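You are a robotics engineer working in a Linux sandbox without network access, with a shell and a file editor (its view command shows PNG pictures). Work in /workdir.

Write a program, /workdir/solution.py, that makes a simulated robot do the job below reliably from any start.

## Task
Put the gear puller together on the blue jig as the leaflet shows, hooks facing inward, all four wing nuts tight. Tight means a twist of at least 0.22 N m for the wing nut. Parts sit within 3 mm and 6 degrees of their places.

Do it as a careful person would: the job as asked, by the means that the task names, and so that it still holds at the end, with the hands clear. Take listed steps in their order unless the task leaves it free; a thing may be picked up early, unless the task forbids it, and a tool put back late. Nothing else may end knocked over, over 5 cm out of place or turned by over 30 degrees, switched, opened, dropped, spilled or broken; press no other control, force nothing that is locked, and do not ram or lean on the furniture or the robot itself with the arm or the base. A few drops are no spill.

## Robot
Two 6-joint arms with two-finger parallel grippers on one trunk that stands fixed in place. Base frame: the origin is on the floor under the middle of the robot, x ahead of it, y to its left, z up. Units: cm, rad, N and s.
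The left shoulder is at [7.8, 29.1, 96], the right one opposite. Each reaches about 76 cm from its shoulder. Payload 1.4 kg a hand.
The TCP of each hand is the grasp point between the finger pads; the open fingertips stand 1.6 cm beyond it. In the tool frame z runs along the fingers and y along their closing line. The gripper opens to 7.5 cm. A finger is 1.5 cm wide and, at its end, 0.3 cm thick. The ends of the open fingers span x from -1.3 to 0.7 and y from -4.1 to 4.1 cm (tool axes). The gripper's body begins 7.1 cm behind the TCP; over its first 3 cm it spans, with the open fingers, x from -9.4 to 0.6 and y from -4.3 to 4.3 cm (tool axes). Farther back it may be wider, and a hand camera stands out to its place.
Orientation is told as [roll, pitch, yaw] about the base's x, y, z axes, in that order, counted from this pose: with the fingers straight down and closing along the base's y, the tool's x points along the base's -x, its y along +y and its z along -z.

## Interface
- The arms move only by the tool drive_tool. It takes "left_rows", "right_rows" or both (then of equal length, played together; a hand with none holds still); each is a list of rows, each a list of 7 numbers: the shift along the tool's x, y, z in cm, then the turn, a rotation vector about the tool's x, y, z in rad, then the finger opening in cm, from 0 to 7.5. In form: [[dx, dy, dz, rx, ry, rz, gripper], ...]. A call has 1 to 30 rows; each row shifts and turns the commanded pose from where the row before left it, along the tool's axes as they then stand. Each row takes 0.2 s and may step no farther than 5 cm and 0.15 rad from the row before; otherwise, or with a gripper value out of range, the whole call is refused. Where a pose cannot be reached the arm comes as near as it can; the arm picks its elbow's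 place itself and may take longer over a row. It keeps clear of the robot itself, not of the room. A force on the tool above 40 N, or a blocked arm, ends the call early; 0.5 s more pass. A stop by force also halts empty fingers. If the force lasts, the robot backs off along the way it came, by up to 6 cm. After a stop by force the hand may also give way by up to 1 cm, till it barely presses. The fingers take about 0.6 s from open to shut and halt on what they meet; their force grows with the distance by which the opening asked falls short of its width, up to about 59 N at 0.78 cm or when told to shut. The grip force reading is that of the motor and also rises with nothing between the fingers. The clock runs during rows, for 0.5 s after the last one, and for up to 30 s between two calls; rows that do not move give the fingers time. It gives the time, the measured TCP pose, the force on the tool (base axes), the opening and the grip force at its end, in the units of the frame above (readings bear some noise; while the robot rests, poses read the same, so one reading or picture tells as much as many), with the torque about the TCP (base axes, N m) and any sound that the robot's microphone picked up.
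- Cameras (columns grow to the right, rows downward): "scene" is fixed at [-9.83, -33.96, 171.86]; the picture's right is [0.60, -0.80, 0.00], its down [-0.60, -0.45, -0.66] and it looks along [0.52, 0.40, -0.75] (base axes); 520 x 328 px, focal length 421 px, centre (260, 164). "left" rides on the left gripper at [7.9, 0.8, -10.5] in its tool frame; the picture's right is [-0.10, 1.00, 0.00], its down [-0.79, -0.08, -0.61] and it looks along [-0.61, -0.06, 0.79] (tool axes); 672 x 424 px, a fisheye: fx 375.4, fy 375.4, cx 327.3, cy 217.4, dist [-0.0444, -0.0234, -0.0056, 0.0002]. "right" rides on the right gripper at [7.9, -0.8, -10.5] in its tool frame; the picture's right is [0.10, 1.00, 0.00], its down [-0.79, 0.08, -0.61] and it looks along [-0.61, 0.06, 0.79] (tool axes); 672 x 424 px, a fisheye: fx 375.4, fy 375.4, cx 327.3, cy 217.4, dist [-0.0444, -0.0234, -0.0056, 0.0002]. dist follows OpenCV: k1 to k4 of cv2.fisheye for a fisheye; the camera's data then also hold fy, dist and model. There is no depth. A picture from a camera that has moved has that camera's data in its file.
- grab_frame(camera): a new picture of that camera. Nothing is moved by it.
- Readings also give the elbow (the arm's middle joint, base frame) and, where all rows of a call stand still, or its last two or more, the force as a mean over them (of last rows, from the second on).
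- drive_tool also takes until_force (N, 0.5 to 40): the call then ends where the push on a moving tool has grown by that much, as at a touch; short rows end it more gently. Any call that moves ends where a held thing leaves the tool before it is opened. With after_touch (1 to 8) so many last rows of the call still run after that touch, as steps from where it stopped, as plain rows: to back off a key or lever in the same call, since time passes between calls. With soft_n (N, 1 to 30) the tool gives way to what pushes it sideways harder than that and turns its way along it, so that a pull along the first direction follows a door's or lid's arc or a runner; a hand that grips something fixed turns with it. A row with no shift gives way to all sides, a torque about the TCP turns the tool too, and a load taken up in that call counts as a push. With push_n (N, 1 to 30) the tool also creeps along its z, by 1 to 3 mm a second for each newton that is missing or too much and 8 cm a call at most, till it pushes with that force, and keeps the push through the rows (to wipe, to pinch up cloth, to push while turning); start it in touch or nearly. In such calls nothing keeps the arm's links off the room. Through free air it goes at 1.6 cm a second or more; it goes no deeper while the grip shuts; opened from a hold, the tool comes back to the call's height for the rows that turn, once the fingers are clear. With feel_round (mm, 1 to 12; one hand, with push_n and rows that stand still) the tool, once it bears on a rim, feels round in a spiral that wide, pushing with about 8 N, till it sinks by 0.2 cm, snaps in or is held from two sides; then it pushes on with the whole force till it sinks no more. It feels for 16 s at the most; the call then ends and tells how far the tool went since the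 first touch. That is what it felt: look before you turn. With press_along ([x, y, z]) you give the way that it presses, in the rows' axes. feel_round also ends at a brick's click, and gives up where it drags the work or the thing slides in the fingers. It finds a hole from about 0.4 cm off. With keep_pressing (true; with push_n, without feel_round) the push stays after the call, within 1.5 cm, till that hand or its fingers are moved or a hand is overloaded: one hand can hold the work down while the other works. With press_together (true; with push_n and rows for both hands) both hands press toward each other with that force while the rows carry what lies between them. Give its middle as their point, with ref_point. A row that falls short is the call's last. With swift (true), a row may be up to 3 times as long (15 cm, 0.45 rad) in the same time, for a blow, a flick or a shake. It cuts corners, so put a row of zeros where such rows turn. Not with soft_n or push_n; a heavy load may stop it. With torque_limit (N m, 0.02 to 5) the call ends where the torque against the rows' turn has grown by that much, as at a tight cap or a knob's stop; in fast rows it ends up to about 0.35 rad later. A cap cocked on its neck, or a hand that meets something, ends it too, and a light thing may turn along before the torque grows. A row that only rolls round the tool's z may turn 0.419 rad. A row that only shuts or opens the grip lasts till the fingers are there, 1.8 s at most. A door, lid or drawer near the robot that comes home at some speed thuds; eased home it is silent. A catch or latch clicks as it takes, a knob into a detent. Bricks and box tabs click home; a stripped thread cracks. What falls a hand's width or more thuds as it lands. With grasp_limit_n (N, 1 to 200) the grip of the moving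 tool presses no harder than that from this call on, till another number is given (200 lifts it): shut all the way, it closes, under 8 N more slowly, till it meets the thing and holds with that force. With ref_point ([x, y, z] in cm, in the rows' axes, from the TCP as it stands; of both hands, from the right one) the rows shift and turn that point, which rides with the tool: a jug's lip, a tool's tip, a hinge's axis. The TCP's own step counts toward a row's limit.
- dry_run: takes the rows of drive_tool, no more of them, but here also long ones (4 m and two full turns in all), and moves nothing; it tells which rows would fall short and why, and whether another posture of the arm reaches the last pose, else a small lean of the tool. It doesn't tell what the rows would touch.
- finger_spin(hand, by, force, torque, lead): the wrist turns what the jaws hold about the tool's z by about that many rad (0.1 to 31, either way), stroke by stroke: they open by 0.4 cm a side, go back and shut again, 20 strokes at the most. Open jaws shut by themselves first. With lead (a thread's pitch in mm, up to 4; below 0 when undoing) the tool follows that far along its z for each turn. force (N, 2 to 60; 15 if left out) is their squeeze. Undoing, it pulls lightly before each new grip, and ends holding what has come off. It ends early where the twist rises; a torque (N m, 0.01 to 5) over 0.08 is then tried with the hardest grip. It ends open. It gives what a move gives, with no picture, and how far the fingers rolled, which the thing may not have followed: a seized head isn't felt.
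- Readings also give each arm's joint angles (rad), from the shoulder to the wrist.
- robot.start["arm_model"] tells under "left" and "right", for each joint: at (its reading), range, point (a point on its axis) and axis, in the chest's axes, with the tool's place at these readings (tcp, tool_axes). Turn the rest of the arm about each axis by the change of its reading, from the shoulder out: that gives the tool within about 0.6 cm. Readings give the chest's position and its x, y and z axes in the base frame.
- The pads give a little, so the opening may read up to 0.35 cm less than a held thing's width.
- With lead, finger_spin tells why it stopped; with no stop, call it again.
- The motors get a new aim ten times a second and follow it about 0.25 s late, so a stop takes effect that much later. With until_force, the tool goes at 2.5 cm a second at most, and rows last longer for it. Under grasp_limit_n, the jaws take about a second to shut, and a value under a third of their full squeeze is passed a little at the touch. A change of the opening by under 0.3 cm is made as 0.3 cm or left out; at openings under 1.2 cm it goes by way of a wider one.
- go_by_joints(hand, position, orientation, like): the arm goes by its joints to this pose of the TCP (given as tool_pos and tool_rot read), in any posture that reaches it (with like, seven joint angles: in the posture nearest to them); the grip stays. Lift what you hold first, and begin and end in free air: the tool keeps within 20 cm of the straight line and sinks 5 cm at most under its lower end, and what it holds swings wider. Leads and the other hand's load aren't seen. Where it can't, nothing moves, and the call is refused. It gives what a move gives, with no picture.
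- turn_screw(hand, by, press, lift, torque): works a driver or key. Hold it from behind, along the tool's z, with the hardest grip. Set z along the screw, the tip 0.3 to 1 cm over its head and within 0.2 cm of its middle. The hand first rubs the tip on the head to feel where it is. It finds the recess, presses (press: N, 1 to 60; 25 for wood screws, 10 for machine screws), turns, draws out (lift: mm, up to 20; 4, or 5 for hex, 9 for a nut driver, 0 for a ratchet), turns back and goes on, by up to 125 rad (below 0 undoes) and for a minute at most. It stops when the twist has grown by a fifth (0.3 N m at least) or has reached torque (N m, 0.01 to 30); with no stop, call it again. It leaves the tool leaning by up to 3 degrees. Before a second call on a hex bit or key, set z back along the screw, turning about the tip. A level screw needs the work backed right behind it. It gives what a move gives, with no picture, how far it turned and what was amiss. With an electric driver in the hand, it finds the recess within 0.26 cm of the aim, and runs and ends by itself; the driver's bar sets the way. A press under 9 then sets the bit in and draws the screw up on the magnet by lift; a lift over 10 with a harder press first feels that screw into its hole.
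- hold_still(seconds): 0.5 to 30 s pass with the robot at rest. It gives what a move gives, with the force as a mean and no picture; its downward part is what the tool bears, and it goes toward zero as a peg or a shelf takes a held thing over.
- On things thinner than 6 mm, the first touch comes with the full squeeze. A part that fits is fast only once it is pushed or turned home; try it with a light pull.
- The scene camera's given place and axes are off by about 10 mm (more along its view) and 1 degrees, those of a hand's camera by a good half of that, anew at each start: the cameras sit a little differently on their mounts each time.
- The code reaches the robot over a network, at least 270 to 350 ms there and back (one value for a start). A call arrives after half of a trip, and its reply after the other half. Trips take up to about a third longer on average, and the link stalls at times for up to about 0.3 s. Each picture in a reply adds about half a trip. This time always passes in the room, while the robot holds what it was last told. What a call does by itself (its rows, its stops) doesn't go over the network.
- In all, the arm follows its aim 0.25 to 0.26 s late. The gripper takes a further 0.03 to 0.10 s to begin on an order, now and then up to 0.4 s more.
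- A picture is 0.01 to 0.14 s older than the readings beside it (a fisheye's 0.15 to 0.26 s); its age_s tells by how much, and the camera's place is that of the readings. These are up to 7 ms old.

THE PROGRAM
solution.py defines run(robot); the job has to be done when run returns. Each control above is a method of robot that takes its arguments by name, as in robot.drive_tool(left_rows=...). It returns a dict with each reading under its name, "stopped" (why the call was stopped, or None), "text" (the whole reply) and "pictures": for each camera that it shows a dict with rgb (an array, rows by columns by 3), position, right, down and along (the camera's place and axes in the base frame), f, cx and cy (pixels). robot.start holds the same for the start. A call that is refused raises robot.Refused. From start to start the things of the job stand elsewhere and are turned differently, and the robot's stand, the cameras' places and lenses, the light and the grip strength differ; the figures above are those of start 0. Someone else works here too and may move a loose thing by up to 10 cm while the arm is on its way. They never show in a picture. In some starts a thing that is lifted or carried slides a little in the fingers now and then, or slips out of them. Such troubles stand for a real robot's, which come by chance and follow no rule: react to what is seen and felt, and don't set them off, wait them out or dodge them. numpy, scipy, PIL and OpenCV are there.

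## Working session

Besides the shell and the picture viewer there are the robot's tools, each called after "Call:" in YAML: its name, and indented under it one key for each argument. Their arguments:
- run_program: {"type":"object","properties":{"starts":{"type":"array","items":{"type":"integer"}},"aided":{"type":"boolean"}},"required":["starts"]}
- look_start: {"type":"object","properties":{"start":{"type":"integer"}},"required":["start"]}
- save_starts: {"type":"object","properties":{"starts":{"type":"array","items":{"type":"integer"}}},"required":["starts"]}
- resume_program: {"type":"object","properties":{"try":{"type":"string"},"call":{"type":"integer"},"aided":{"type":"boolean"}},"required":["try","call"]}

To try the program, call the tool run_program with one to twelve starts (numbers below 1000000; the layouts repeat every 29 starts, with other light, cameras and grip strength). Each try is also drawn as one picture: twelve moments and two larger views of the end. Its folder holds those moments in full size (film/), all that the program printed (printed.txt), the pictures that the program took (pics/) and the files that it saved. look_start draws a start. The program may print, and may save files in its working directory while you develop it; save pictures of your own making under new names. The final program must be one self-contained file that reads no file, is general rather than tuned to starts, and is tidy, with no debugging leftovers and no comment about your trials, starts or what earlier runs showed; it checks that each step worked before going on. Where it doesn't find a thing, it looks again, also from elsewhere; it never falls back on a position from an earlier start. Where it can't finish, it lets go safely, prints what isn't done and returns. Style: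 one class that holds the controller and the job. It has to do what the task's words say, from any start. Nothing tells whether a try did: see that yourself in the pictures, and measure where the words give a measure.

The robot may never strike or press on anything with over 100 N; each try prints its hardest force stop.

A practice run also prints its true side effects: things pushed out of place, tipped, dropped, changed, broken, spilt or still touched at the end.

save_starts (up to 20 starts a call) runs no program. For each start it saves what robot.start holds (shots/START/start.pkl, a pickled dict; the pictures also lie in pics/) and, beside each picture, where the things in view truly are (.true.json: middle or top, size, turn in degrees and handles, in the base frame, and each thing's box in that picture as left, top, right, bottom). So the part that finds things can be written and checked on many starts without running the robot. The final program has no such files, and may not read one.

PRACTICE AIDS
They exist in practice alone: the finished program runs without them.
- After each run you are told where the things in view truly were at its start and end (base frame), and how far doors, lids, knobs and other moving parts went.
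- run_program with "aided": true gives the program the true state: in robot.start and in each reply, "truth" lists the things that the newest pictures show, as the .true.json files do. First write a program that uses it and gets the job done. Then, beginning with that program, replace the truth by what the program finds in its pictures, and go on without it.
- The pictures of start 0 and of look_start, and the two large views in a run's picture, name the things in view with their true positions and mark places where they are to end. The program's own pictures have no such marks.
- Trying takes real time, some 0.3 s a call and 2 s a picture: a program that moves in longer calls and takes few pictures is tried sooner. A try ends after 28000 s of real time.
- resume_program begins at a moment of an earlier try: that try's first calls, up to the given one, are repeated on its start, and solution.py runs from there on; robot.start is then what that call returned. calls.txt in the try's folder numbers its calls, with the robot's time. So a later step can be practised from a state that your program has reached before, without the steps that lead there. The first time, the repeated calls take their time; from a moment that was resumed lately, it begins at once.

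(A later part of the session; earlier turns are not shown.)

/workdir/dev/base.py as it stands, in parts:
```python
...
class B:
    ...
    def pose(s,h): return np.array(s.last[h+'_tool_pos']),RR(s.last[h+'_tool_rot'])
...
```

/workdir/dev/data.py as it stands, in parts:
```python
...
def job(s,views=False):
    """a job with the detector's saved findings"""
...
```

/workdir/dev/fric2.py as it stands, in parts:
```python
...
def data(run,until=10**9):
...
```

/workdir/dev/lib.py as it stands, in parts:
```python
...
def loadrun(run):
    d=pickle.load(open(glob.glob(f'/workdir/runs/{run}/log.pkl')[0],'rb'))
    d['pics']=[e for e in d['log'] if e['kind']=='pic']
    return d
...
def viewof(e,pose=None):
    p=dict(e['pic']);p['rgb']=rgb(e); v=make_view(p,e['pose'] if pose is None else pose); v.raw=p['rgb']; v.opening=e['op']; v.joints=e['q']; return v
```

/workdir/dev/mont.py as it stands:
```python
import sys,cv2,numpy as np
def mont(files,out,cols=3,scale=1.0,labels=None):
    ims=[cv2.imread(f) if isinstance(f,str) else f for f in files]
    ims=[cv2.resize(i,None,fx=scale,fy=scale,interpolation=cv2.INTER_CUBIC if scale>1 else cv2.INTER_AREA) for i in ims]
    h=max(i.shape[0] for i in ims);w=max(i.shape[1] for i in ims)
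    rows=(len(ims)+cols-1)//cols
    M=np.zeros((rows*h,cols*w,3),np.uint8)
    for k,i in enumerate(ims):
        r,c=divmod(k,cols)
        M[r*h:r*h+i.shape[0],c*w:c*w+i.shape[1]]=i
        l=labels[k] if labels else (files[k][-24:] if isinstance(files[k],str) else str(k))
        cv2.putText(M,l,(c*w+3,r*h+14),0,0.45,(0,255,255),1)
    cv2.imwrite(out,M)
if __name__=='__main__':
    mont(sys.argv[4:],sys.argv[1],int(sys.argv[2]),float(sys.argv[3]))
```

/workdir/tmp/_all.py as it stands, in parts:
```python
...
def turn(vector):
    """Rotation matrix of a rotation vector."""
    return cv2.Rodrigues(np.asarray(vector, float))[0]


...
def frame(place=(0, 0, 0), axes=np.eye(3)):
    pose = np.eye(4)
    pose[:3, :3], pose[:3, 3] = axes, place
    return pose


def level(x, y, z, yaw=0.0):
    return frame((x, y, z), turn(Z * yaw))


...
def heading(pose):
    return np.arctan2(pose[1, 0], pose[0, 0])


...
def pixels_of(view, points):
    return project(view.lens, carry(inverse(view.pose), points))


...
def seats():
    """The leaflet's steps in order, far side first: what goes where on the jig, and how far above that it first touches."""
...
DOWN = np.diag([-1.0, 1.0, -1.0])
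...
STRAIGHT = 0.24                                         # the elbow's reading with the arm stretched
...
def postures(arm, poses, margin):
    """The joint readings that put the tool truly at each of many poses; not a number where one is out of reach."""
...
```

View /workdir/tmp/a.png

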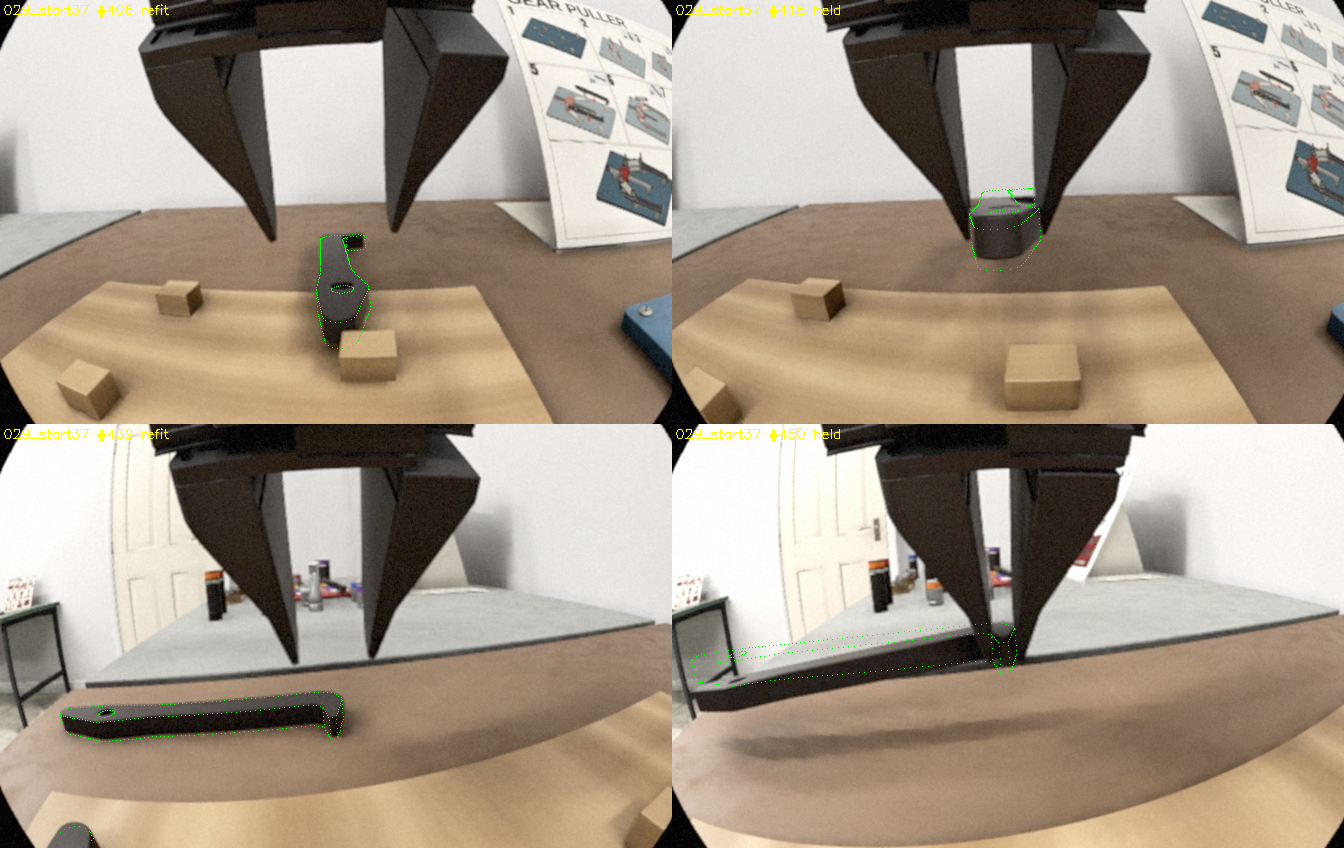

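```bash
cd /workdir; cat > dev/farjaw.py <<'EOF'
exec(open('/workdir/dev/data.py').read())
for s in map(int,sys.argv[1:]):
    j=job(s); seat=j.seats[7]; P=j.jig.pose@seat.pose; out=[]
    for a in j.arms:
      for lean in (0,5,10,15,20,25,30):
        best=(0,)
        for y,yaw,tilt,sg in product((-4.6,-3.7,-5.6,-6.6),(90,270),range(-45,50,5),(1,-1)):
            T=P@level(0.17,y,0,np.radians(yaw))@frame(axes=turn(X*np.radians(sg*lean)))@frame(Z*1.0,turn(-Y*np.radians(tilt))@DOWN)
            q=postures(a,frame(3.3*Z)@T,0.05); q0=postures(a,T,0.05)
            if np.isfinite(q[0]) and np.isfinite(q0[0]):
                b=min(q[2],q0[2])+a.error[2]-STRAIGHT
                if b>best[0]: best=(round(b,2),tilt,y)
        if best[0]: out.append(f'{a.name[0]}{lean}:{best}')
    print(s,P[:2,3].round(1),round(np.degrees(heading(P))),' '.join(out))
EOF
python3 dev/farjaw.py 8 9 10 25 27 3 18 0 1 2 | sed 's/np.float64//g'
```

```text
8 [64.3 15.1] 0 l15:((0.37), 45, -3.7) l20:((0.66), 45, -3.7) l25:((0.85), 45, -3.7) l30:((1.01), 45, -3.7)
9 [58.3 -5.3] 0 l15:((0.32), 45, -3.7) l20:((0.59), 45, -3.7) l25:((0.76), 45, -3.7) l30:((0.9), 45, -3.7) r0:((0.52), -45, -3.7) r5:((0.71), -45, -3.7) r10:((0.89), 45, -6.6) r15:((1.06), 45, -6.6) r20:((1.2), 45, -6.6) r25:((1.32), 45, -6.6) r30:((1.43), 45, -6.6)
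10 [ 59.7 -11.3] -1 l30:((0.33), 45, -3.7) r5:((0.56), 45, -4.6) r10:((0.79), 45, -5.6) r15:((0.98), 45, -4.6) r20:((1.13), 45, -4.6) r25:((1.27), 35, -6.6) r30:((1.39), 35, -6.6)
25 [60.2 -9.3] 0 l30:((0.43), 45, -3.7) r5:((0.39), 45, -5.6) r10:((0.69), 45, -4.6) r15:((0.89), 45, -4.6) r20:((1.05), 45, -6.6) r25:((1.2), 40, -6.6) r30:((1.32), 40, -6.6)
27 [55.4 15.9] 1 l0:((0.86), -45, -6.6) l5:((0.99), -45, -5.6) l10:((1.13), 45, -3.7) l15:((1.26), 45, -3.7) l20:((1.38), 45, -3.7) l25:((1.49), 45, -3.7) l30:((1.59), 45, -3.7) r10:((0.44), 45, -6.6) r15:((0.66), 45, -6.6) r20:((0.83), 45, -6.6) r25:((0.96), 45, -6.6) r30:((1.07), 45, -6.6)
3 [55.3  8.2] 3 l0:((0.93), -45, -3.7) l5:((1.04), -45, -3.7) l10:((1.14), -45, -3.7) l15:((1.23), -45, -3.7) l20:((1.31), 45, -3.7) l25:((1.41), 45, -3.7) l30:((1.5), 45, -3.7) r0:((0.56), -45, -6.6) r5:((0.73), -45, -6.6) r10:((0.86), -45, -6.6) r15:((0.98), -45, -6.6) r20:((1.08), -40, -6.6) r25:((1.2), 45, -6.6) r30:((1.31), 45, -6.6)
18 [53.7 26.1] 1 l0:((0.93), -30, -6.6) l5:((1.09), 45, -6.6) l10:((1.23), 45, -6.6) l15:((1.37), 40, -6.6) l20:((1.49), 30, -4.6) l25:((1.61), 30, -3.7) l30:((1.71), 30, -3.7) r25:((0.34), 45, -6.6) r30:((0.55), 45, -6.6)
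0 [55.  14.9] 0 l0:((0.87), -45, -5.6) l5:((1.0), -45, -6.6) l10:((1.13), 45, -3.7) l15:((1.27), 45, -3.7) l20:((1.39), 45, -3.7) l25:((1.5), 45, -3.7) l30:((1.59), 45, -3.7) r5:((0.34), 45, -6.6) r10:((0.6), 45, -6.6) r15:((0.78), 45, -6.6) r20:((0.92), 45, -6.6) r25:((1.04), 45, -6.6) r30:((1.14), 45, -6.6)
1 [53.7  6.1] 2 l0:((1.0), -45, -3.7) l5:((1.11), -45, -3.7) l10:((1.2), -45, -3.7) l15:((1.29), -45, -3.7) l20:((1.37), -40, -3.7) l25:((1.45), 45, -3.7) l30:((1.54), 45, -3.7) r0:((0.86), -45, -6.6) r5:((0.98), -45, -6.6) r10:((1.09), -45, -6.6) r15:((1.18), -45, -6.6) r20:((1.27), -40, -6.6) r25:((1.38), 45, -6.6) r30:((1.47), 45, -6.6)
2 [55.2 -6.5] -2 l10:((0.36), 45, -3.7) l15:((0.61), 45, -3.7) l20:((0.79), 45, -3.7) l25:((0.92), 45, -3.7) l30:((1.06), -40, -3.7) r0:((0.94), -45, -3.7) r5:((1.06), -45, -3.7) r10:((1.19), 45, -6.6) r15:((1.32), 45, -6.6) r20:((1.43), 45, -6.6) r25:((1.54), 45, -6.6) r30:((1.63), 45, -6.6)
```

```bash
cd /workdir; for s in 33 42 51; do echo == $s; grep -E " (stroke|twisted (True|False)|proof) " runs/029_start$s/log.txt | cut -c1-120 | awk '/stroke/{st=$4" "$5" w"$6" tilt"$8; next} {print st, $0}' | awk '!seen[$1 $3 $4 $6 $7]++ || (cnt[$1 $3 $4 $6 $7]++<2)' | head -40; done
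```

```text
== 33
left 12 w4.28 tilt10.14 1197 twisted True -0.42 [0.02, -0.11, 0.09] [  0.7  -0.5  -0.7 | -0.0  -1.3 -179.3]
left 12 w4.28 tilt10.44 1205 twisted True -0.41 [0.05, -0.12, 0.09] [  0.5  -1.5  -0.8 |  0.0  -1.6 -179.3]
left 12 w4.28 tilt10.38 1212 twisted True -0.41 [0.06, -0.17, 0.11] [  0.4  -0.0  -0.5 |  0.3  -0.9 -179.3]
left 12 w4.28 tilt10.25 1221 twisted True -0.42 [0.06, -0.03, 0.07] [  0.5  -0.2  -0.3 | -0.0  -1.1 -179.2]
left 12 w4.28 tilt10.28 1229 twisted True -0.43 [0.11, 0.0, 0.09] [  2.4  -3.9  -0.4 |  0.8  -2.2 -179.4]
left 12 w4.28 tilt10.10 1236 twisted True -0.48 [0.07, -0.1, 0.07] [  0.2  -0.9  -0.3 | -0.1  -1.2 -179.0]
left 11 w1.88 tilt10.27 1247 twisted True -0.41 [-0.1, -0.13, 0.08] [ -0.6  -0.9  -0.5 | -0.3  -0.8 -163.9]
left 11 w1.88 tilt10.16 1254 twisted True -0.45 [-0.02, -0.04, 0.08] [  0.7  -6.4  -0.6 | -0.1  -2.0 -164.4]
left 12 w1.88 tilt10.29 1262 twisted True -0.46 [0.05, -0.02, 0.05] [ -0.1  -0.9  -0.7 | -0.4  -1.7 -178.9]
left 12 w1.88 tilt10.28 1272 twisted True -0.40 [0.09, -0.07, 0.09] [  2.8  -0.4   0.0 |  0.6  -1.2 -179.3]
left 12 w4.28 tilt9.96 1296 twisted True -0.41 [0.11, -0.12, 0.05] [  0.1  -1.4  -0.3 | -0.1  -1.3 -179.5]
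left 12 w4.28 tilt10.10 1305 twisted True -0.40 [0.1, -0.08, 0.07] [  0.8  -0.8  -0.6 |  0.3  -1.3 -179.5]
left 12 w4.28 tilt9.94 1314 twisted False -0.17 [0.03, 0.08, 0.02] [  1.8  -1.2  -0.4 | -0.3  -0.8 -119.6]
left 12 w4.28 tilt9.94 1315 proof -0.77 [0.14, 0.04, 0.44] [  3.0  -1.0  -0.4 | -0.3  -1.3 -122.1]
left 12 w4.28 tilt9.94 1316 proof -0.74 [0.08, 0.09, 0.45] [  3.3  -2.1  -0.3 | -0.3  -1.6 -124.9]
left 12 w4.28 tilt9.94 1317 proof -0.70 [0.08, 0.04, 0.37] [  3.8  -3.0  -0.3 | -0.2  -2.0 -128.0]
left 12 w4.28 tilt9.94 1318 proof -0.55 [0.04, -0.05, 0.24] [  4.4  -3.2  -0.4 | -0.2  -2.5 -131.9]
left 12 w1.88 tilt10.17 1330 twisted False -0.19 [0.01, -0.21, 0.0] [  0.7   0.6  -1.1 | -0.5   0.0 -28.0]
left 12 w1.88 tilt10.17 1331 proof -0.88 [-0.01, -0.18, 0.54] [  0.5  -0.0  -0.7 | -0.6   0.1 -30.1]
left 12 w1.88 tilt10.17 1332 proof -0.88 [0.03, -0.24, 0.61] [  0.6   0.2  -0.6 | -0.7   0.0 -32.1]
left 12 w1.88 tilt10.17 1333 proof -0.88 [0.06, -0.3, 0.61] [  0.6   1.0  -0.6 | -0.8   0.0 -34.0]
left 12 w1.88 tilt10.17 1334 proof -0.94 [0.04, -0.28, 0.65] [  0.4   1.7  -1.0 | -1.1   0.1 -35.5]
left 12 w1.88 tilt9.87 1344 twisted False -0.22 [-0.03, -0.27, 0.11] [  0.0  -0.5   0.1 | -0.9   0.1 -26.9]
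left 12 w1.88 tilt9.87 1345 proof -0.93 [-0.02, -0.29, 0.63] [ -0.2  -1.1   0.3 | -1.0   0.1 -28.7]
left 12 w1.88 tilt9.87 1346 proof -1.02 [-0.08, -0.32, 0.76] [ -0.4  -1.3   0.3 | -1.2   0.1 -29.9]
left 12 w1.88 tilt9.87 1347 proof -1.03 [-0.02, -0.32, 0.75] [ -0.3  -0.6   0.4 | -1.4   0.0 -30.9]
left 12 w1.88 tilt9.87 1348 proof -1.08 [-0.03, -0.3, 0.74] [ -0.8  -2.1   0.6 | -1.6   0.0 -31.9]
left 12 w1.88 tilt9.93 1355 twisted False -0.25 [-0.05, -0.12, 0.14] [  1.7   3.4   0.1 | -0.5  -0.4 -24.7]
left 12 w1.88 tilt9.93 1356 proof -0.94 [-0.09, -0.16, 0.64] [  1.7   2.4   0.3 | -0.7  -0.5 -26.5]
left 12 w1.88 tilt9.93 1357 proof -1.02 [-0.04, -0.22, 0.73] [  1.4   3.0   0.3 | -0.9  -0.4 -27.6]
left 12 w1.88 tilt9.93 1358 proof -1.06 [-0.05, -0.25, 0.76] [  1.2   1.7   0.3 | -1.0  -0.5 -28.6]
left 12 w1.88 tilt9.93 1359 proof -1.10 [-0.05, -0.27, 0.78] [  1.4   2.6   0.3 | -1.1  -0.5 -29.2]
left 11 w1.88 tilt10.10 1368 twisted False -0.21 [-0.11, -0.2, 0.17] [  1.4   2.2   0.3 | -0.5  -0.2 -14.9]
left 11 w1.88 tilt10.10 1369 proof -0.95 [-0.13, -0.14, 0.65] [  1.0   1.5   0.5 | -0.6  -0.2 -16.5]
left 11 w1.88 tilt10.10 1370 proof -1.01 [-0.13, -0.25, 0.75] [  1.1   1.9   0.5 | -0.9  -0.2 -17.7]
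left 11 w1.88 tilt10.10 1371 proof -1.04 [-0.03, -0.27, 0.76] [  1.0   1.3   0.5 | -1.1  -0.2 -18.7]
left 11 w1.88 tilt10.10 1372 proof -1.08 [-0.01, -0.3, 0.79] [  0.7   0.9   0.5 | -1.3  -0.2 -19.5]
left 11 w1.88 tilt9.55 1380 twisted False -0.22 [-0.1, -0.18, 0.19] [  3.1   2.1   0.3 | -0.6  -0.7 -25.3]
left 11 w1.88 tilt9.55 1381 proof -0.99 [-0.06, -0.16, 0.69] [  2.4  -0.0   0.3 | -0.8  -0.6 -26.9]
left 11 w1.88 tilt9.55 1382 proof -1.06 [-0.08, -0.18, 0.71] [  2.7   1.3   0.6 | -1.0  -0.7 -27.6]
== 42
left 11 w1.88 tilt20.16 997 twisted True -0.42 [0.11, 0.01, 0.12] [ 12.3  -8.1  12.6 |  4.9  -3.0 -164.8]
== 51
right 12 w1.88 tilt15.39 727 twisted True 0.12 [0.06, -0.1, 0.07] [  1.1  -0.8  -1.3 | -0.6   0.7 -179.7]
right 12 w1.88 tilt15.22 735 twisted True 0.11 [0.09, -0.05, 0.08] [ -1.4   1.6  -1.1 | -1.5   1.5 -179.6]
right 12 w1.88 tilt15.23 744 twisted True 0.13 [0.1, 0.01, 0.08] [ -0.6   0.7  -0.8 | -1.3   1.2 -179.5]
right 12 w1.88 tilt15.25 752 twisted True 0.15 [0.01, -0.04, 0.09] [  0.6  -1.1  -1.3 | -0.8   0.6 -179.5]
right 12 w1.88 tilt15.22 761 twisted True 0.10 [0.07, -0.01, 0.08] [  0.7  -2.0  -1.0 |  0.3  -1.0 -179.4]
right 12 w1.88 tilt15.07 770 twisted True 0.09 [0.07, -0.05, 0.12] [  0.7  -1.6  -1.0 | -0.6   0.5 -179.8]
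right 12 w1.88 tilt15.08 778 twisted True 0.11 [0.1, -0.06, 0.1] [  0.5  -2.7  -1.0 | -0.1   0.7 -179.7]
right 12 w1.88 tilt14.98 785 twisted True 0.11 [0.13, -0.06, 0.08] [ -0.1  -1.7  -1.4 | -0.8   0.6 -179.7]
right 12 w1.88 tilt15.01 794 twisted True 0.11 [0.07, -0.02, 0.09] [ -0.0  -1.4  -1.5 | -0.8   1.1 -179.7]
right 12 w1.88 tilt14.90 803 twisted True 0.10 [0.08, -0.05, 0.11] [  0.3  -0.8  -1.1 | -0.8   0.8 -179.7]
right 12 w1.88 tilt14.86 812 twisted True 0.48 [-0.17, 0.29, 0.54] [ -0.5   3.4  -0.6 | -0.2   0.3 -177.0]
right 12 w1.88 tilt14.86 813 proof 0.56 [-0.24, 0.2, 0.59] [  0.2   2.7  -0.4 | -0.5   0.2 -179.0]
right 12 w1.88 tilt15.07 847 twisted True 0.10 [0.1, -0.02, 0.11] [ -1.3   2.2  -1.0 | -0.6   1.0 -179.3]
right 12 w1.88 tilt15.19 854 twisted True 0.12 [0.09, -0.02, 0.11] [  0.0  -1.6  -1.2 | -0.9   0.2 -179.5]
right 12 w1.88 tilt14.96 863 twisted True 0.11 [0.06, -0.01, 0.07] [ -3.1   1.7  -0.7 | -1.4   1.1 -179.2]
right 12 w1.88 tilt14.96 871 twisted True 0.08 [0.06, 0.0, 0.11] [ -2.2   0.3  -0.9 | -0.8   0.2 -179.4]
right 12 w1.88 tilt15.09 880 twisted True 0.06 [0.05, 0.02, 0.09] [ -1.2  -0.5  -0.8 | -0.7   0.9 -179.7]
right 12 w1.88 tilt15.14 888 twisted True 0.06 [0.05, -0.02, 0.1] [ -0.6  -0.0  -1.4 | -0.2   0.9 -179.7]
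right 12 w1.88 tilt15.19 898 twisted True 0.09 [0.04, 0.02, 0.08] [ -2.5   0.8  -1.1 | -1.2   0.2 -179.3]
right 12 w1.88 tilt15.21 905 twisted True 0.08 [0.12, -0.04, 0.07] [ -3.4   0.8  -1.4 | -1.8   0.7 -179.4]
right 12 w1.88 tilt14.88 929 twisted True 0.10 [0.08, 0.0, 0.07] [ -1.1  -1.9  -1.3 | -1.0   0.1 -179.6]
right 12 w1.88 tilt14.95 937 twisted True 0.08 [0.06, 0.03, 0.07] [ -2.2  -0.4  -1.5 | -1.3   0.4 -179.6]
right 12 w1.88 tilt20.13 946 twisted False -0.15 [-0.03, -0.07, 0.09] [ -1.2  -0.9  -0.5 | -0.8  -0.9 -134.9]
right 12 w1.88 tilt20.13 947 proof 0.36 [-0.06, -0.15, 0.41] [ -1.2  -1.0  -0.6 | -1.4  -1.2 -138.0]
right 12 w1.88 tilt20.13 948 proof 0.38 [-0.05, -0.22, 0.46] [ -2.0  -0.4  -0.9 | -1.8  -2.0 -140.9]
right 12 w1.88 tilt20.13 949 proof 0.41 [0.11, -0.3, 0.47] [ -1.8  -0.9  -0.7 | -2.1  -2.3 -143.7]
right 12 w1.88 tilt20.13 950 proof 0.41 [-0.03, -0.21, 0.53] [ -2.6  -0.2  -0.7 | -2.5  -3.0 -146.4]
right 12 w4.28 tilt14.97 980 twisted False -0.14 [-0.04, -0.06, -0.02] [ -0.6   1.6  -0.4 |  0.2  -0.1  -4.4]
right 12 w4.28 tilt14.97 981 proof 0.25 [0.03, 0.11, 0.31] [ -0.7   3.1  -0.7 |  0.4  -0.2  -8.1]
right 12 w4.28 tilt14.97 982 proof 0.20 [0.04, 0.02, 0.24] [ -0.6   3.7  -1.2 |  0.6  -0.1 -12.2]
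right 12 w4.28 tilt14.98 1003 twisted False -0.10 [0.01, -0.01, 0.03] [ -0.1   0.4  -0.3 |  0.2  -0.2  -4.6]
right 12 w4.28 tilt14.98 1004 proof 0.34 [0.05, 0.08, 0.4] [  0.1   0.6  -0.7 |  0.5  -0.4  -8.0]
right 12 w4.28 tilt14.98 1005 proof 0.26 [-0.03, 0.08, 0.36] [ -0.4   1.6  -0.9 |  0.5  -0.4 -11.6]
right 12 w4.28 tilt14.98 1006 proof 0.20 [0.02, 0.04, 0.26] [  0.4   0.8  -1.3 |  0.6  -0.6 -15.9]
right 12 w4.28 tilt14.98 1007 proof 0.09 [0.03, 0.06, 0.12] [  0.4   1.0  -1.7 |  0.7  -0.7 -20.6]
right 12 w4.28 tilt15.01 1014 twisted False -0.05 [0.02, -0.08, -0.02] [  0.1   0.5  -0.4 |  0.4  -0.0  -5.7]
right 12 w4.28 tilt15.01 1015 proof 0.14 [0.03, 0.04, 0.21] [  0.2   1.1  -0.7 |  0.6  -0.0 -10.1]
right 12 w4.28 tilt14.92 1033 twisted False -0.17 [0.02, -0.06, 0.01] [  0.5   0.1  -0.2 |  0.3  -0.3  -8.0]
right 12 w4.28 tilt14.92 1034 proof 0.38 [-0.01, 0.05, 0.42] [  0.8   0.3  -0.7 |  0.5  -0.3 -11.1]
right 12 w4.28 tilt14.92 1035 proof 0.31 [-0.03, 0.12, 0.35] [  0.9   1.2  -0.8 |  0.7  -0.3 -14.7]
```

```bash
cd /workdir; for s in 29 48 53; do echo == $s; awk '/seat 11/{f=1} f' runs/029_start$s/log.txt | grep -E "===|!!|refit|held|shut|identify" | cut -c1-150 | awk '/identify/{if(c++>5)next} /===/{c=0} {print}' | tail -42; done
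```

```text
== 29
773 !! trouble a washer is not on its seat
781 === move washer washer left True 3.37 [51.2, 20.8, 79.2] 42.73 2.20 1464.10
784 refit washer 0.66 [  1.9  -0.5  -2.1 |  1.8  -0.2   1.5]
789 shut 2.20 2.07 59.30
791 held washer 0.79 [  1.8   0.1   0.7 | -0.4  -7.5   0.0] 2.07
795 held washer 0.80 [  0.3   0.0  -0.4 | -0.2  -2.3  -0.1] 2.07
804 !! trouble a washer is not on its seat
812 === move washer washer left True 3.30 [37.9, -20.0, 75.5] 30.17 2.20 1514.00
815 refit washer 0.76 [  0.4  -6.5   0.1 | -0.2  -0.0  -0.2]
819 shut 2.20 2.07 59.00
821 held washer 0.67 [ -0.2   0.3   0.0 |  6.5   0.4  -0.9] 2.07
825 held washer 0.64 [  0.3  -0.8   2.0 |  1.3   0.6   0.1] 2.07
838 held washer 0.62 [  0.0  -0.1   0.0 | -0.3   0.3   0.2] 2.07
849 held washer 0.64 [  0.1  -0.1   0.0 | -0.1  -0.3  -0.1] 2.07
860 held washer 0.64 [  0.0   0.0  -0.1 |  0.5   0.1   0.0] 2.07
871 held washer 0.63 [  0.0  -0.2   0.0 | -0.8   0.3   0.3] 2.07
882 !! trouble a washer would not go into its place
897 identify [28.4 28.2] []
897 identify [36.  28.2] []
897 identify [36. 27.] []
897 identify [28. 31.] []
897 identify [35.2 12.6] []
897 identify [24.8 45.4] []
909 === move washer washer right True 4.53 [37.9, -25.9, 75.5] 39.94 2.20 1708.10
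914 refit washer 0.80 [ -1.9   5.7   0.0 |  0.1   0.0   0.3]
918 shut 2.20 2.05 58.60
920 held washer 0.73 [ -0.4   0.4   1.6 |  0.9   2.2  -1.5] 2.05
924 held washer 0.72 [  0.2   0.1  -0.0 |  1.2   0.7  -0.3] 2.05
937 held washer 0.75 [ -0.0  -0.1  -0.0 |  0.5   1.0  -0.6] 2.05
950 held washer 0.77 [  0.0   0.1   0.1 |  1.2  -0.3   0.3] 2.05
961 held washer 0.71 [  0.0   0.0   0.2 |  0.2  -0.5   0.4] 2.05
974 held washer 0.68 [  0.0   0.1   0.0 |  1.1  -0.0   0.1] 2.05
985 !! trouble a washer would not go into its place
999 identify [ 30.4 -24.6] []
999 identify [ 72.4 -17. ] []
999 identify [24.4 13. ] []
999 identify [24.4 17.4] []
999 identify [24.4  8.2] []
999 identify [24.4  9.4] []
1177 !! trouble no washer is at hand
1329 !! trouble no washer is at hand
1481 !! trouble no way was found to bring a washer to its place
== 48
946 refit washer 0.63 [  0.8  -0.8  -0.0 |  0.0  -0.0  -0.0]
950 shut 2.20 2.06 57.00
952 held washer 0.60 [ -0.2  -0.4   0.3 | -4.6  -0.2  -0.2] 2.06
956 held washer 0.70 [ -0.2  -0.0  -0.3 |  4.2   0.1  -0.2] 2.06
965 === move washer washer left True 1.63 [32.4, 1.1, 75.7] 5.04 2.20 1833.80
968 refit washer 0.62 [  0.6  -2.5  -0.0 |  0.0  -0.0  -0.0]
978 shut 2.20 2.06 56.70
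980 held washer 0.56 [ -0.4   0.2   0.1 | -1.3   0.2   0.1] 2.06
984 held washer 0.64 [ -0.2  -0.1  -0.1 |  1.0   0.2   0.1] 2.06
994 === move washer washer left True 1.62 [32.3, -4.7, 75.7] 5.05 2.20 1881.50
997 refit washer 0.71 [  1.9  -1.7  -0.1 |  0.0  -0.0   0.1]
1002 shut 2.20 2.06 56.70
1004 held washer 0.58 [ -0.5  -0.6   0.7 | -1.5   0.1  -0.2] 2.06
1008 held washer 0.65 [ -0.2  -0.1  -0.1 |  0.2   0.3  -0.0] 2.06
1018 === move washer washer left True 1.67 [32.4, -10.5, 75.7] 10.05 2.20 1923.50
1021 refit washer 0.63 [  1.3  -3.2  -0.0 |  0.0  -0.0  -0.0]
1027 shut 2.20 2.06 57.30
1029 held washer 0.61 [ -0.7   0.5   0.3 |  0.2   1.2   0.4] 2.06
1033 held washer 0.62 [ -0.2  -0.2  -0.0 |  0.9   0.5   0.3] 2.06
1044 held washer 0.73 [  0.1  -0.4  -0.1 |  1.6   0.8   0.4] 2.06
1057 held washer 0.71 [ -0.1  -0.1   0.0 | -0.5   0.5   0.3] 2.06
1069 held washer 0.71 [  0.0  -0.1  -0.1 | -0.3   0.3   0.2] 2.06
1080 held washer 0.74 [ -0.0  -0.1  -0.1 |  0.2   0.3   0.2] 2.06
1090 !! trouble a washer would not go into its place
1105 identify [41.2 -2.6] []
1105 identify [42.4 -3. ] []
1105 identify [42.4 -4.6] []
1105 identify [27.6 11. ] []
1105 identify [44.8 16.6] ['washer* t33 m0.22 r0.08', 'washer* t33 m0.29 r0.09']
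1105 identify [29.2 11. ] []
1111 === move washer washer left True 4.95 [51.6, 41.9, 74.8] 8.54 2.20 2116.20
1114 refit washer 0.41 [  3.1  18.9  -1.3 | -0.2   0.8   0.6]
1114 !! trouble a washer is not where it was
1122 identify [39.6 16.6] []
1122 identify [41.6 17. ] []
1122 identify [41.6 15.4] []
1122 identify [44. 17.] []
1122 identify [39.2 10.2] []
1122 identify [46.  13.8] []
1280 !! trouble no washer is at hand
1432 !! trouble no washer is at hand
1584 !! trouble no washer is at hand
== 53
599 held washer 0.77 [ -0.2  -0.6   0.9 | -0.3  -0.5  -0.3] 2.05
603 held washer 0.61 [  0.0  -0.1  -0.1 | -0.5   0.2   0.2] 2.05
614 held washer 0.66 [  0.1  -0.1  -0.1 |  0.4  -0.4  -0.3] 2.05
622 === move washer washer right True 3.84 [37.5, -31.5, 75.6] 35.10 2.20 1171.10
625 refit washer 0.72 [  0.9   2.0  -0.0 |  0.0  -0.1  -0.2]
629 shut 2.20 2.08 50.80
631 held washer 0.61 [ -0.3  -0.4   0.3 | -6.2   1.5   0.1] 2.08
635 held washer 0.51 [ -0.1   0.1  -0.0 |  0.3  -0.6   0.4] 2.08
649 === move washer washer right True 2.94 [49.4, -10.8, 75.1] 24.24 2.20 1223.60
652 refit washer 0.30 [ -8.4 -18.7  -0.9 |  0.3  -0.2  -0.6]
652 !! trouble a washer is not where it was
660 identify [25.2 -5. ] []
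660 identify [25.6  2.6] []
660 identify [25.6  5.8] []
660 identify [26.4 16.2] []
660 identify [ 32.8 -17.8] []
660 identify [26.  10.2] []
660 === move washer washer left True 2.64 [58.0, 16.9, 75.1] 8.90 2.20 1243.90
665 refit washer 0.32 [ -3.7 -13.0   0.4 |  1.1  -0.4  -1.9]
665 !! trouble a washer is not where it was
673 identify [59.6  1.8] ['washer* t43 m0.43 r0.23', 'washer* t44 m0.44 r0.20']
673 identify [50.4 10.6] []
673 identify [48.8 -9.4] []
673 identify [50.4 -9.4] []
673 identify [47.2 -9.4] []
673 identify [ 48.8 -11.8] []
679 === move washer washer right True 2.66 [37.8, -25.6, 75.6] 25.05 2.20 1279.00
684 refit washer 0.65 [  0.6   1.3   0.0 |  0.0  -0.0  -0.0]
692 shut 2.20 2.05 51.20
694 held washer 0.69 [  0.1   0.6   0.6 | -0.1  -0.5   0.4] 2.05
698 held washer 0.59 [  0.1  -0.1  -0.2 |  2.6  -1.0   0.7] 2.05
709 === move washer washer right True 7.03 [59.9, -4.9, 74.6] 19.18 2.20 1335.90
712 refit washer 0.58 [ -2.3  -6.6   3.6 | -5.6  15.3  18.2]
712 !! trouble no way was found to bring a washer to its place
762 identify [ 38.4 -44.6] ['nut t0 m0.71 r1.07', 'nut t0 m0.70 r1.06', 'washer t0 m0.44 r0.43', 'washer t0 m0.47 r0.49']
762 identify [30.8 -1.4] ['nut t0 m0.72 r0.97', 'nut t0 m0.72 r0.98', 'washer t0 m0.40 r0.31', 'washer t0 m0.40 r0.31']
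762 identify [28.4  5.8] ['nut t0 m0.69 r0.94', 'nut t0 m0.69 r0.94', 'washer t0 m0.38 r0.29', 'washer t0 m0.41 r0.32']
762 identify [ 24.8 -23. ] ['nut t0 m0.74 r0.92', 'nut t0 m0.74 r0.92', 'washer t0 m0.42 r0.28', 'washer t0 m0.43 r0.29']
762 identify [ 34.8 -55.4] []
762 identify [ 33.6 -55.4] []
858 !! trouble no washer is at hand
910 !! trouble no way was found to bring a washer to its place
```

```bash
cd /workdir; cat > dev/wash.py <<'EOF'
exec(open('/workdir/dev/lib.py').read())
ims=[];tags=[]
for run in ('029_start29','029_start48','029_start53'):
    D=loadrun(run); seen={}
    for e in D['pics']:
        for t in e['truth'] or ():
            if t['name']=='brass washer' and t['centre'][2]<75.4:
                c=np.array(t['centre']); d=np.linalg.norm(e['pose'][:3,3]-c); key=tuple(np.round(c))
                if d<38 and seen.get(key,0)<6 and e['n']>seen.get((key,1),0)+12:
                    v=viewof(e); u=pixels_of(v,c)
                    if 40<u[0]<630 and 40<u[1]<384:
                        seen[key]=seen.get(key,0)+1; seen[key,1]=e['n']; x,y=np.round(u).astype(int)
                        ims.append(cv2.resize(v.raw[y-38:y+38,x-38:x+38,::-1],None,fx=3,fy=3,interpolation=cv2.INTER_CUBIC)); tags.append(f"{run[-2:]} #{e['n']} d{d:.0f} z{c[2]}")
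    print(run,{k:v for k,v in seen.items() if len(k)==3})
mont(ims,'/workdir/tmp/a.png',6,1,tags)
EOF
python3 dev/wash.py | sed 's/np.float64//g'
```

```text
029_start29 {((42.0), (44.0), (75.0)): 6, ((43.0), (-10.0), (75.0)): 6}
029_start48 {((25.0), (32.0), (74.0)): 6}
029_start53 {((63.0), (16.0), (74.0)): 6}
```

View /workdir/tmp/a.png

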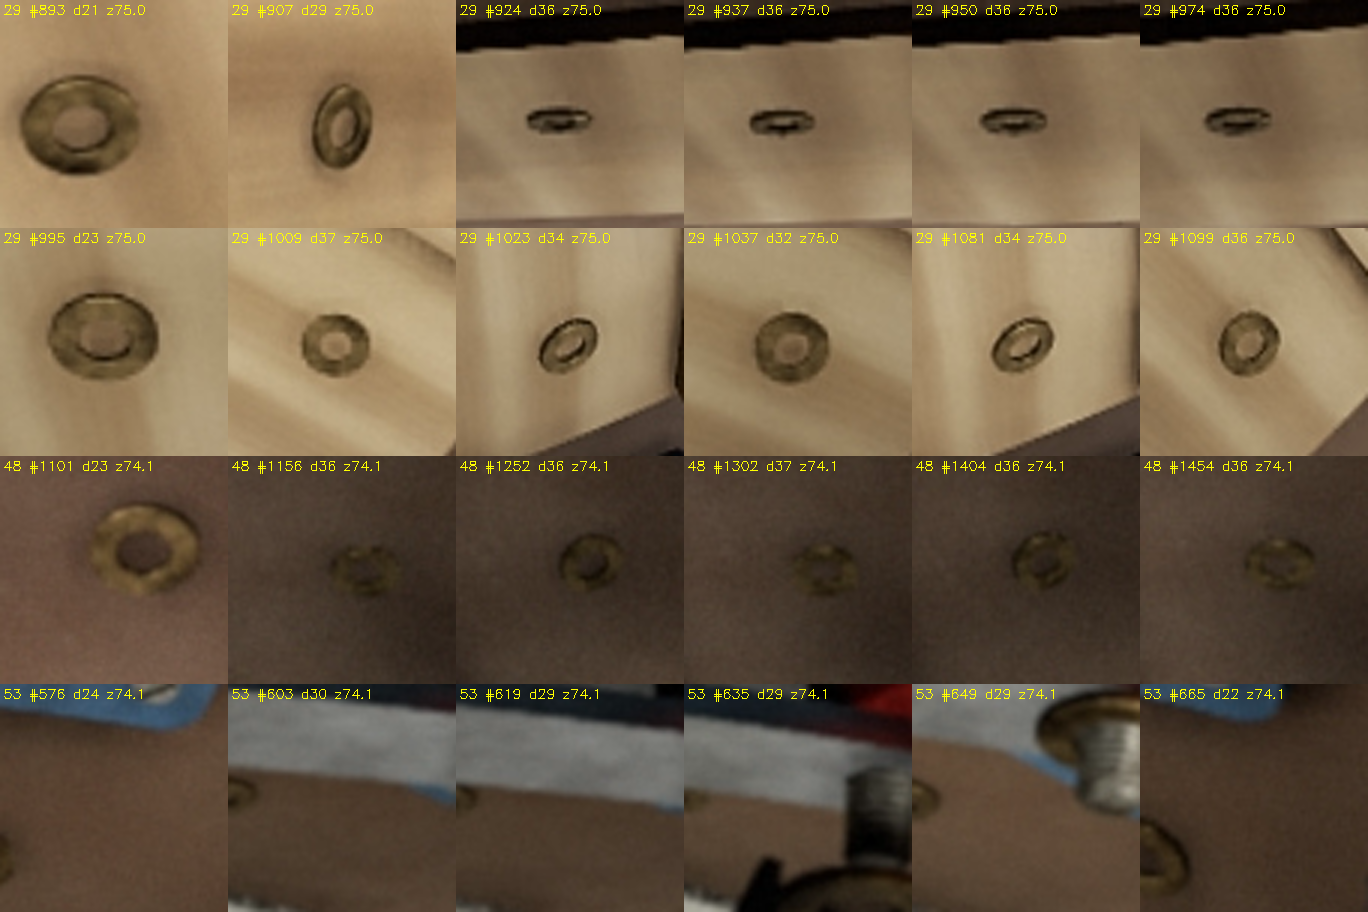

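```bash
cd /workdir; sed -n 214,232p runs/029_start32/log.txt | grep -vE "identify|review|slot" | cut -c1-170; echo; sed -n 400,420p runs/029_start48/log.txt | grep -vE "identify|review|slot"| cut -c1-170; echo;  sed -n 618,630p runs/029_start48/log.txt | grep -vE "identify|review|slot"| cut -c1-170; echo; grep -E "held " runs/029_start*/log.txt | awk '{gsub(/[\[\]|]/," "); d=sqrt($5^2+$6^2+$7^2); a=sqrt($8^2+$9^2+$10^2); if (d>4 || a>9) print}' | cut -c1-150; sed -n 205,226p runs/029_start32/calls.txt | head -0; sed -n 310,317p runs/029_start32/calls.txt
```

```text
303 === move link link right False 5.90 [59.0, -34.1, 75.7] 20.02 2.40 558.20
308 refit link 0.91 [  2.1   1.5   0.6 |  0.0  -0.3   0.1]
310 reach 0.41 [ -0.4   0.1   0.2 | -0.0  -0.0   0.1]
311 shut 2.40 2.30 53.90
313 held link 0.89 [ -0.7  -0.1  -0.3 |  0.1   0.1   0.2] 2.30
!! 314 drive_tool stopped in row 11 (right hand): the held thing left the tool; the commanded pose is now the measured one []
315 !! trouble a link slipped

482 held yoke 0.72 [  0.1   0.0  -0.6 |  0.2   1.2  -0.1] 1.36
482 jig 0.69 [ -1.1  -1.3   1.6]
485 aimed [  0.9   0.3  32.3 | -0.2   1.1  -0.8]
486 tap [ -0.8   0.7  27.0 | -0.2   1.9  -0.2]
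487 shaken [ -1.1   2.2  23.6 |  0.2   2.0  -0.8]
488 sunk [ -0.2  -0.9   1.3 | -0.1   1.8  -1.2]
491 jig 0.70 [ -0.9  -2.0   0.9]
491 seat yoke 0.78 [  0.2   0.3   0.6 |  0.1   0.2  -0.9] else (0.79, array([ 0.02,  0.01,  0.14,  0.01, -0.  , -0.02]))
STATE s7 491
######## seat 7 jaw t 915.5 cpu 61
491 === move jaw jaw left True 1.57 [52.6, 48.6, 75.4] 15.21 1.75 915.50
494 refit jaw 0.72 [  0.4  -1.4   0.0 | -0.6   0.0  -0.1]
501 reach 1.88 [ -0.3   0.9  -2.2 | -0.7  -1.0  -0.8]
503 shut 1.75 1.77 57.00
!! 504 drive_tool stopped in row 6 (left hand): the held thing left the tool; the commanded pose is now the measured one []
505 !! trouble a jaw slipped

757 === move jaw jaw left True 1.80 [26.4, 43.7, 74.5] -15.10 1.75 1444.00
760 refit jaw 0.69 [  0.1  -1.0  -0.6 | -0.2   0.0   0.1]
767 reach 1.49 [  2.1   0.9   0.5 | -0.2   0.4  -0.0]
769 shut 1.75 1.77 57.40
!! 770 drive_tool stopped in row 5 (left hand): the held thing left the tool; the commanded pose is now the measured one []
771 !! trouble a jaw slipped

runs/029_start32/log.txt:!! 314 drive_tool stopped in row 11 (right hand): the held thing left the tool; the commanded pose is now the measured one   
runs/029_start32/log.txt:927 held link 0.70    3.5   0.3   3.1    0.3  -0.3   0.2  2.33
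runs/029_start33/log.txt:742 held bolt 0.70    1.4  -0.4  -0.2   -0.7  -3.1  19.8  0.81
runs/029_start33/log.txt:!! 1808 drive_tool stopped in row 5 (left hand): the held thing left the tool; the commanded pose is now the measured one   
runs/029_start33/log.txt:!! 2273 drive_tool stopped in row 5 (left hand): the held thing left the tool; the commanded pose is now the measured one   
runs/029_start33/log.txt:!! 2292 drive_tool stopped in row 7 (left hand): the held thing left the tool; the commanded pose is now the measured one   
runs/029_start33/log.txt:!! 2313 drive_tool stopped in row 5 (left hand): the held thing left the tool; the commanded pose is now the measured one   
runs/029_start33/log.txt:!! 2360 drive_tool stopped in row 7 (left hand): the held thing left the tool; the commanded pose is now the measured one   
runs/029_start33/log.txt:!! 2833 drive_tool stopped in row 5 (left hand): the held thing left the tool; the commanded pose is now the measured one   
runs/029_start33/log.txt:!! 2854 drive_tool stopped in row 5 (left hand): the held thing left the tool; the commanded pose is now the measured one   
runs/029_start33/log.txt:!! 2935 drive_tool stopped in row 6 (left hand): the held thing left the tool; the commanded pose is now the measured one   
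runs/029_start33/log.txt:!! 2958 drive_tool stopped in row 5 (left hand): the held thing left the tool; the commanded pose is now the measured one   
runs/029_start33/log.txt:!! 2999 drive_tool stopped in row 5 (left hand): the held thing left the tool; the commanded pose is now the measured one   
runs/029_start33/log.txt:!! 3015 drive_tool stopped in row 7 (left hand): the held thing left the tool; the commanded pose is now the measured one   
runs/029_start33/log.txt:!! 3073 drive_tool stopped in row 5 (left hand): the held thing left the tool; the commanded pose is now the measured one   
runs/029_start33/log.txt:!! 3092 drive_tool stopped in row 5 (left hand): the held thing left the tool; the commanded pose is now the measured one   
runs/029_start33/log.txt:!! 3113 drive_tool stopped in row 5 (left hand): the held thing left the tool; the commanded pose is now the measured one   
runs/029_start33/log.txt:!! 3154 drive_tool stopped in row 5 (left hand): the held thing left the tool; the commanded pose is now the measured one   
runs/029_start33/log.txt:!! 3175 drive_tool stopped in row 5 (left hand): the held thing left the tool; the commanded pose is now the measured one   
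runs/029_start33/log.txt:!! 3196 drive_tool stopped in row 5 (left hand): the held thing left the tool; the commanded pose is now the measured one   
runs/029_start33/log.txt:!! 3212 drive_tool stopped in row 7 (left hand): the held thing left the tool; the commanded pose is now the measured one   
runs/029_start33/log.txt:!! 4011 drive_tool stopped in row 9 (left hand): the held thing left the tool; the commanded pose is now the measured one   
runs/029_start33/log.txt:!! 4797 drive_tool stopped in row 5 (left hand): the held thing left the tool; the commanded pose is now the measured one   
runs/029_start33/log.txt:!! 4814 drive_tool stopped in row 7 (left hand): the held thing left the tool; the commanded pose is now the measured one   
runs/029_start37/log.txt:450 held jaw 0.27    1.5  -0.3  -5.5   -0.2   1.7   0.3  0.81
runs/029_start48/log.txt:292 held bolt 0.53   -1.3   4.4   3.3    8.3   1.9   0.5  0.82
runs/029_start48/log.txt:!! 504 drive_tool stopped in row 6 (left hand): the held thing left the tool; the commanded pose is now the measured one   
runs/029_start48/log.txt:!! 770 drive_tool stopped in row 5 (left hand): the held thing left the tool; the commanded pose is now the measured one   
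runs/029_start51/log.txt:!! 960 drive_tool stopped in row 7 (right hand): the held thing left the tool; the commanded pose is now the measured one   
runs/029_start51/log.txt:!! 983 drive_tool stopped in row 5 (right hand): the held thing left the tool; the commanded pose is now the measured one   
runs/029_start51/log.txt:!! 1016 drive_tool stopped in row 5 (right hand): the held thing left the tool; the commanded pose is now the measured one   
runs/029_start51/log.txt:!! 1049 drive_tool stopped in row 5 (right hand): the held thing left the tool; the commanded pose is now the measured one   
runs/029_start51/log.txt:!! 1070 drive_tool stopped in row 5 (right hand): the held thing left the tool; the commanded pose is now the measured one   
runs/029_start51/log.txt:!! 1091 drive_tool stopped in row 5 (right hand): the held thing left the tool; the commanded pose is now the measured one   
runs/029_start51/log.txt:!! 1114 drive_tool stopped in row 5 (right hand): the held thing left the tool; the commanded pose is now the measured one   
runs/029_start51/log.txt:!! 1138 drive_tool stopped in row 5 (right hand): the held thing left the tool; the commanded pose is now the measured one   
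runs/029_start51/log.txt:!! 1161 drive_tool stopped in row 5 (right hand): the held thing left the tool; the commanded pose is now the measured one   
runs/029_start51/log.txt:!! 1420 drive_tool stopped in row 5 (left hand): the held thing left the tool; the commanded pose is now the measured one   
runs/029_start51/log.txt:!! 1444 drive_tool stopped in row 5 (left hand): the held thing left the tool; the commanded pose is now the measured one   
runs/029_start51/log.txt:!! 1468 drive_tool stopped in row 5 (left hand): the held thing left the tool; the commanded pose is now the measured one   
runs/029_start51/log.txt:!! 1492 drive_tool stopped in row 5 (left hand): the held thing left the tool; the commanded pose is now the measured one   
runs/029_start51/log.txt:!! 1515 drive_tool stopped in row 5 (left hand): the held thing left the tool; the commanded pose is now the measured one   
runs/029_start51/log.txt:!! 1707 drive_tool stopped in row 5 (left hand): the held thing left the tool; the commanded pose is now the measured one   
runs/029_start51/log.txt:!! 1730 drive_tool stopped in row 5 (left hand): the held thing left the tool; the commanded pose is now the measured one   
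runs/029_start51/log.txt:!! 1750 drive_tool stopped in row 5 (left hand): the held thing left the tool; the commanded pose is now the measured one   
runs/029_start51/log.txt:!! 1773 drive_tool stopped in row 5 (left hand): the held thing left the tool; the commanded pose is now the measured one   
runs/029_start51/log.txt:!! 1817 drive_tool stopped in row 5 (left hand): the held thing left the tool; the commanded pose is now the measured one   
runs/029_start51/log.txt:!! 1860 drive_tool stopped in row 9 (left hand): the held thing left the tool; the commanded pose is now the measured one   
runs/029_start51/log.txt:!! 1925 drive_tool stopped in row 10 (left hand): the held thing left the tool; the commanded pose is now the measured one   
runs/029_start51/log.txt:!! 1947 drive_tool stopped in row 5 (left hand): the held thing left the tool; the commanded pose is now the measured one   
runs/029_start53/log.txt:565 held washer 0.60   -0.4   1.3   5.1   27.2   7.6   0.2  2.08
310 574.5 s drive_tool
311 576.4 s drive_tool
312 578.7 s drive_tool
313 579.0 s grab_frame
314 583.3 s drive_tool
315 584.3 s go_by_joints
316 586.0 s drive_tool
317 587.3 s drive_tool
```

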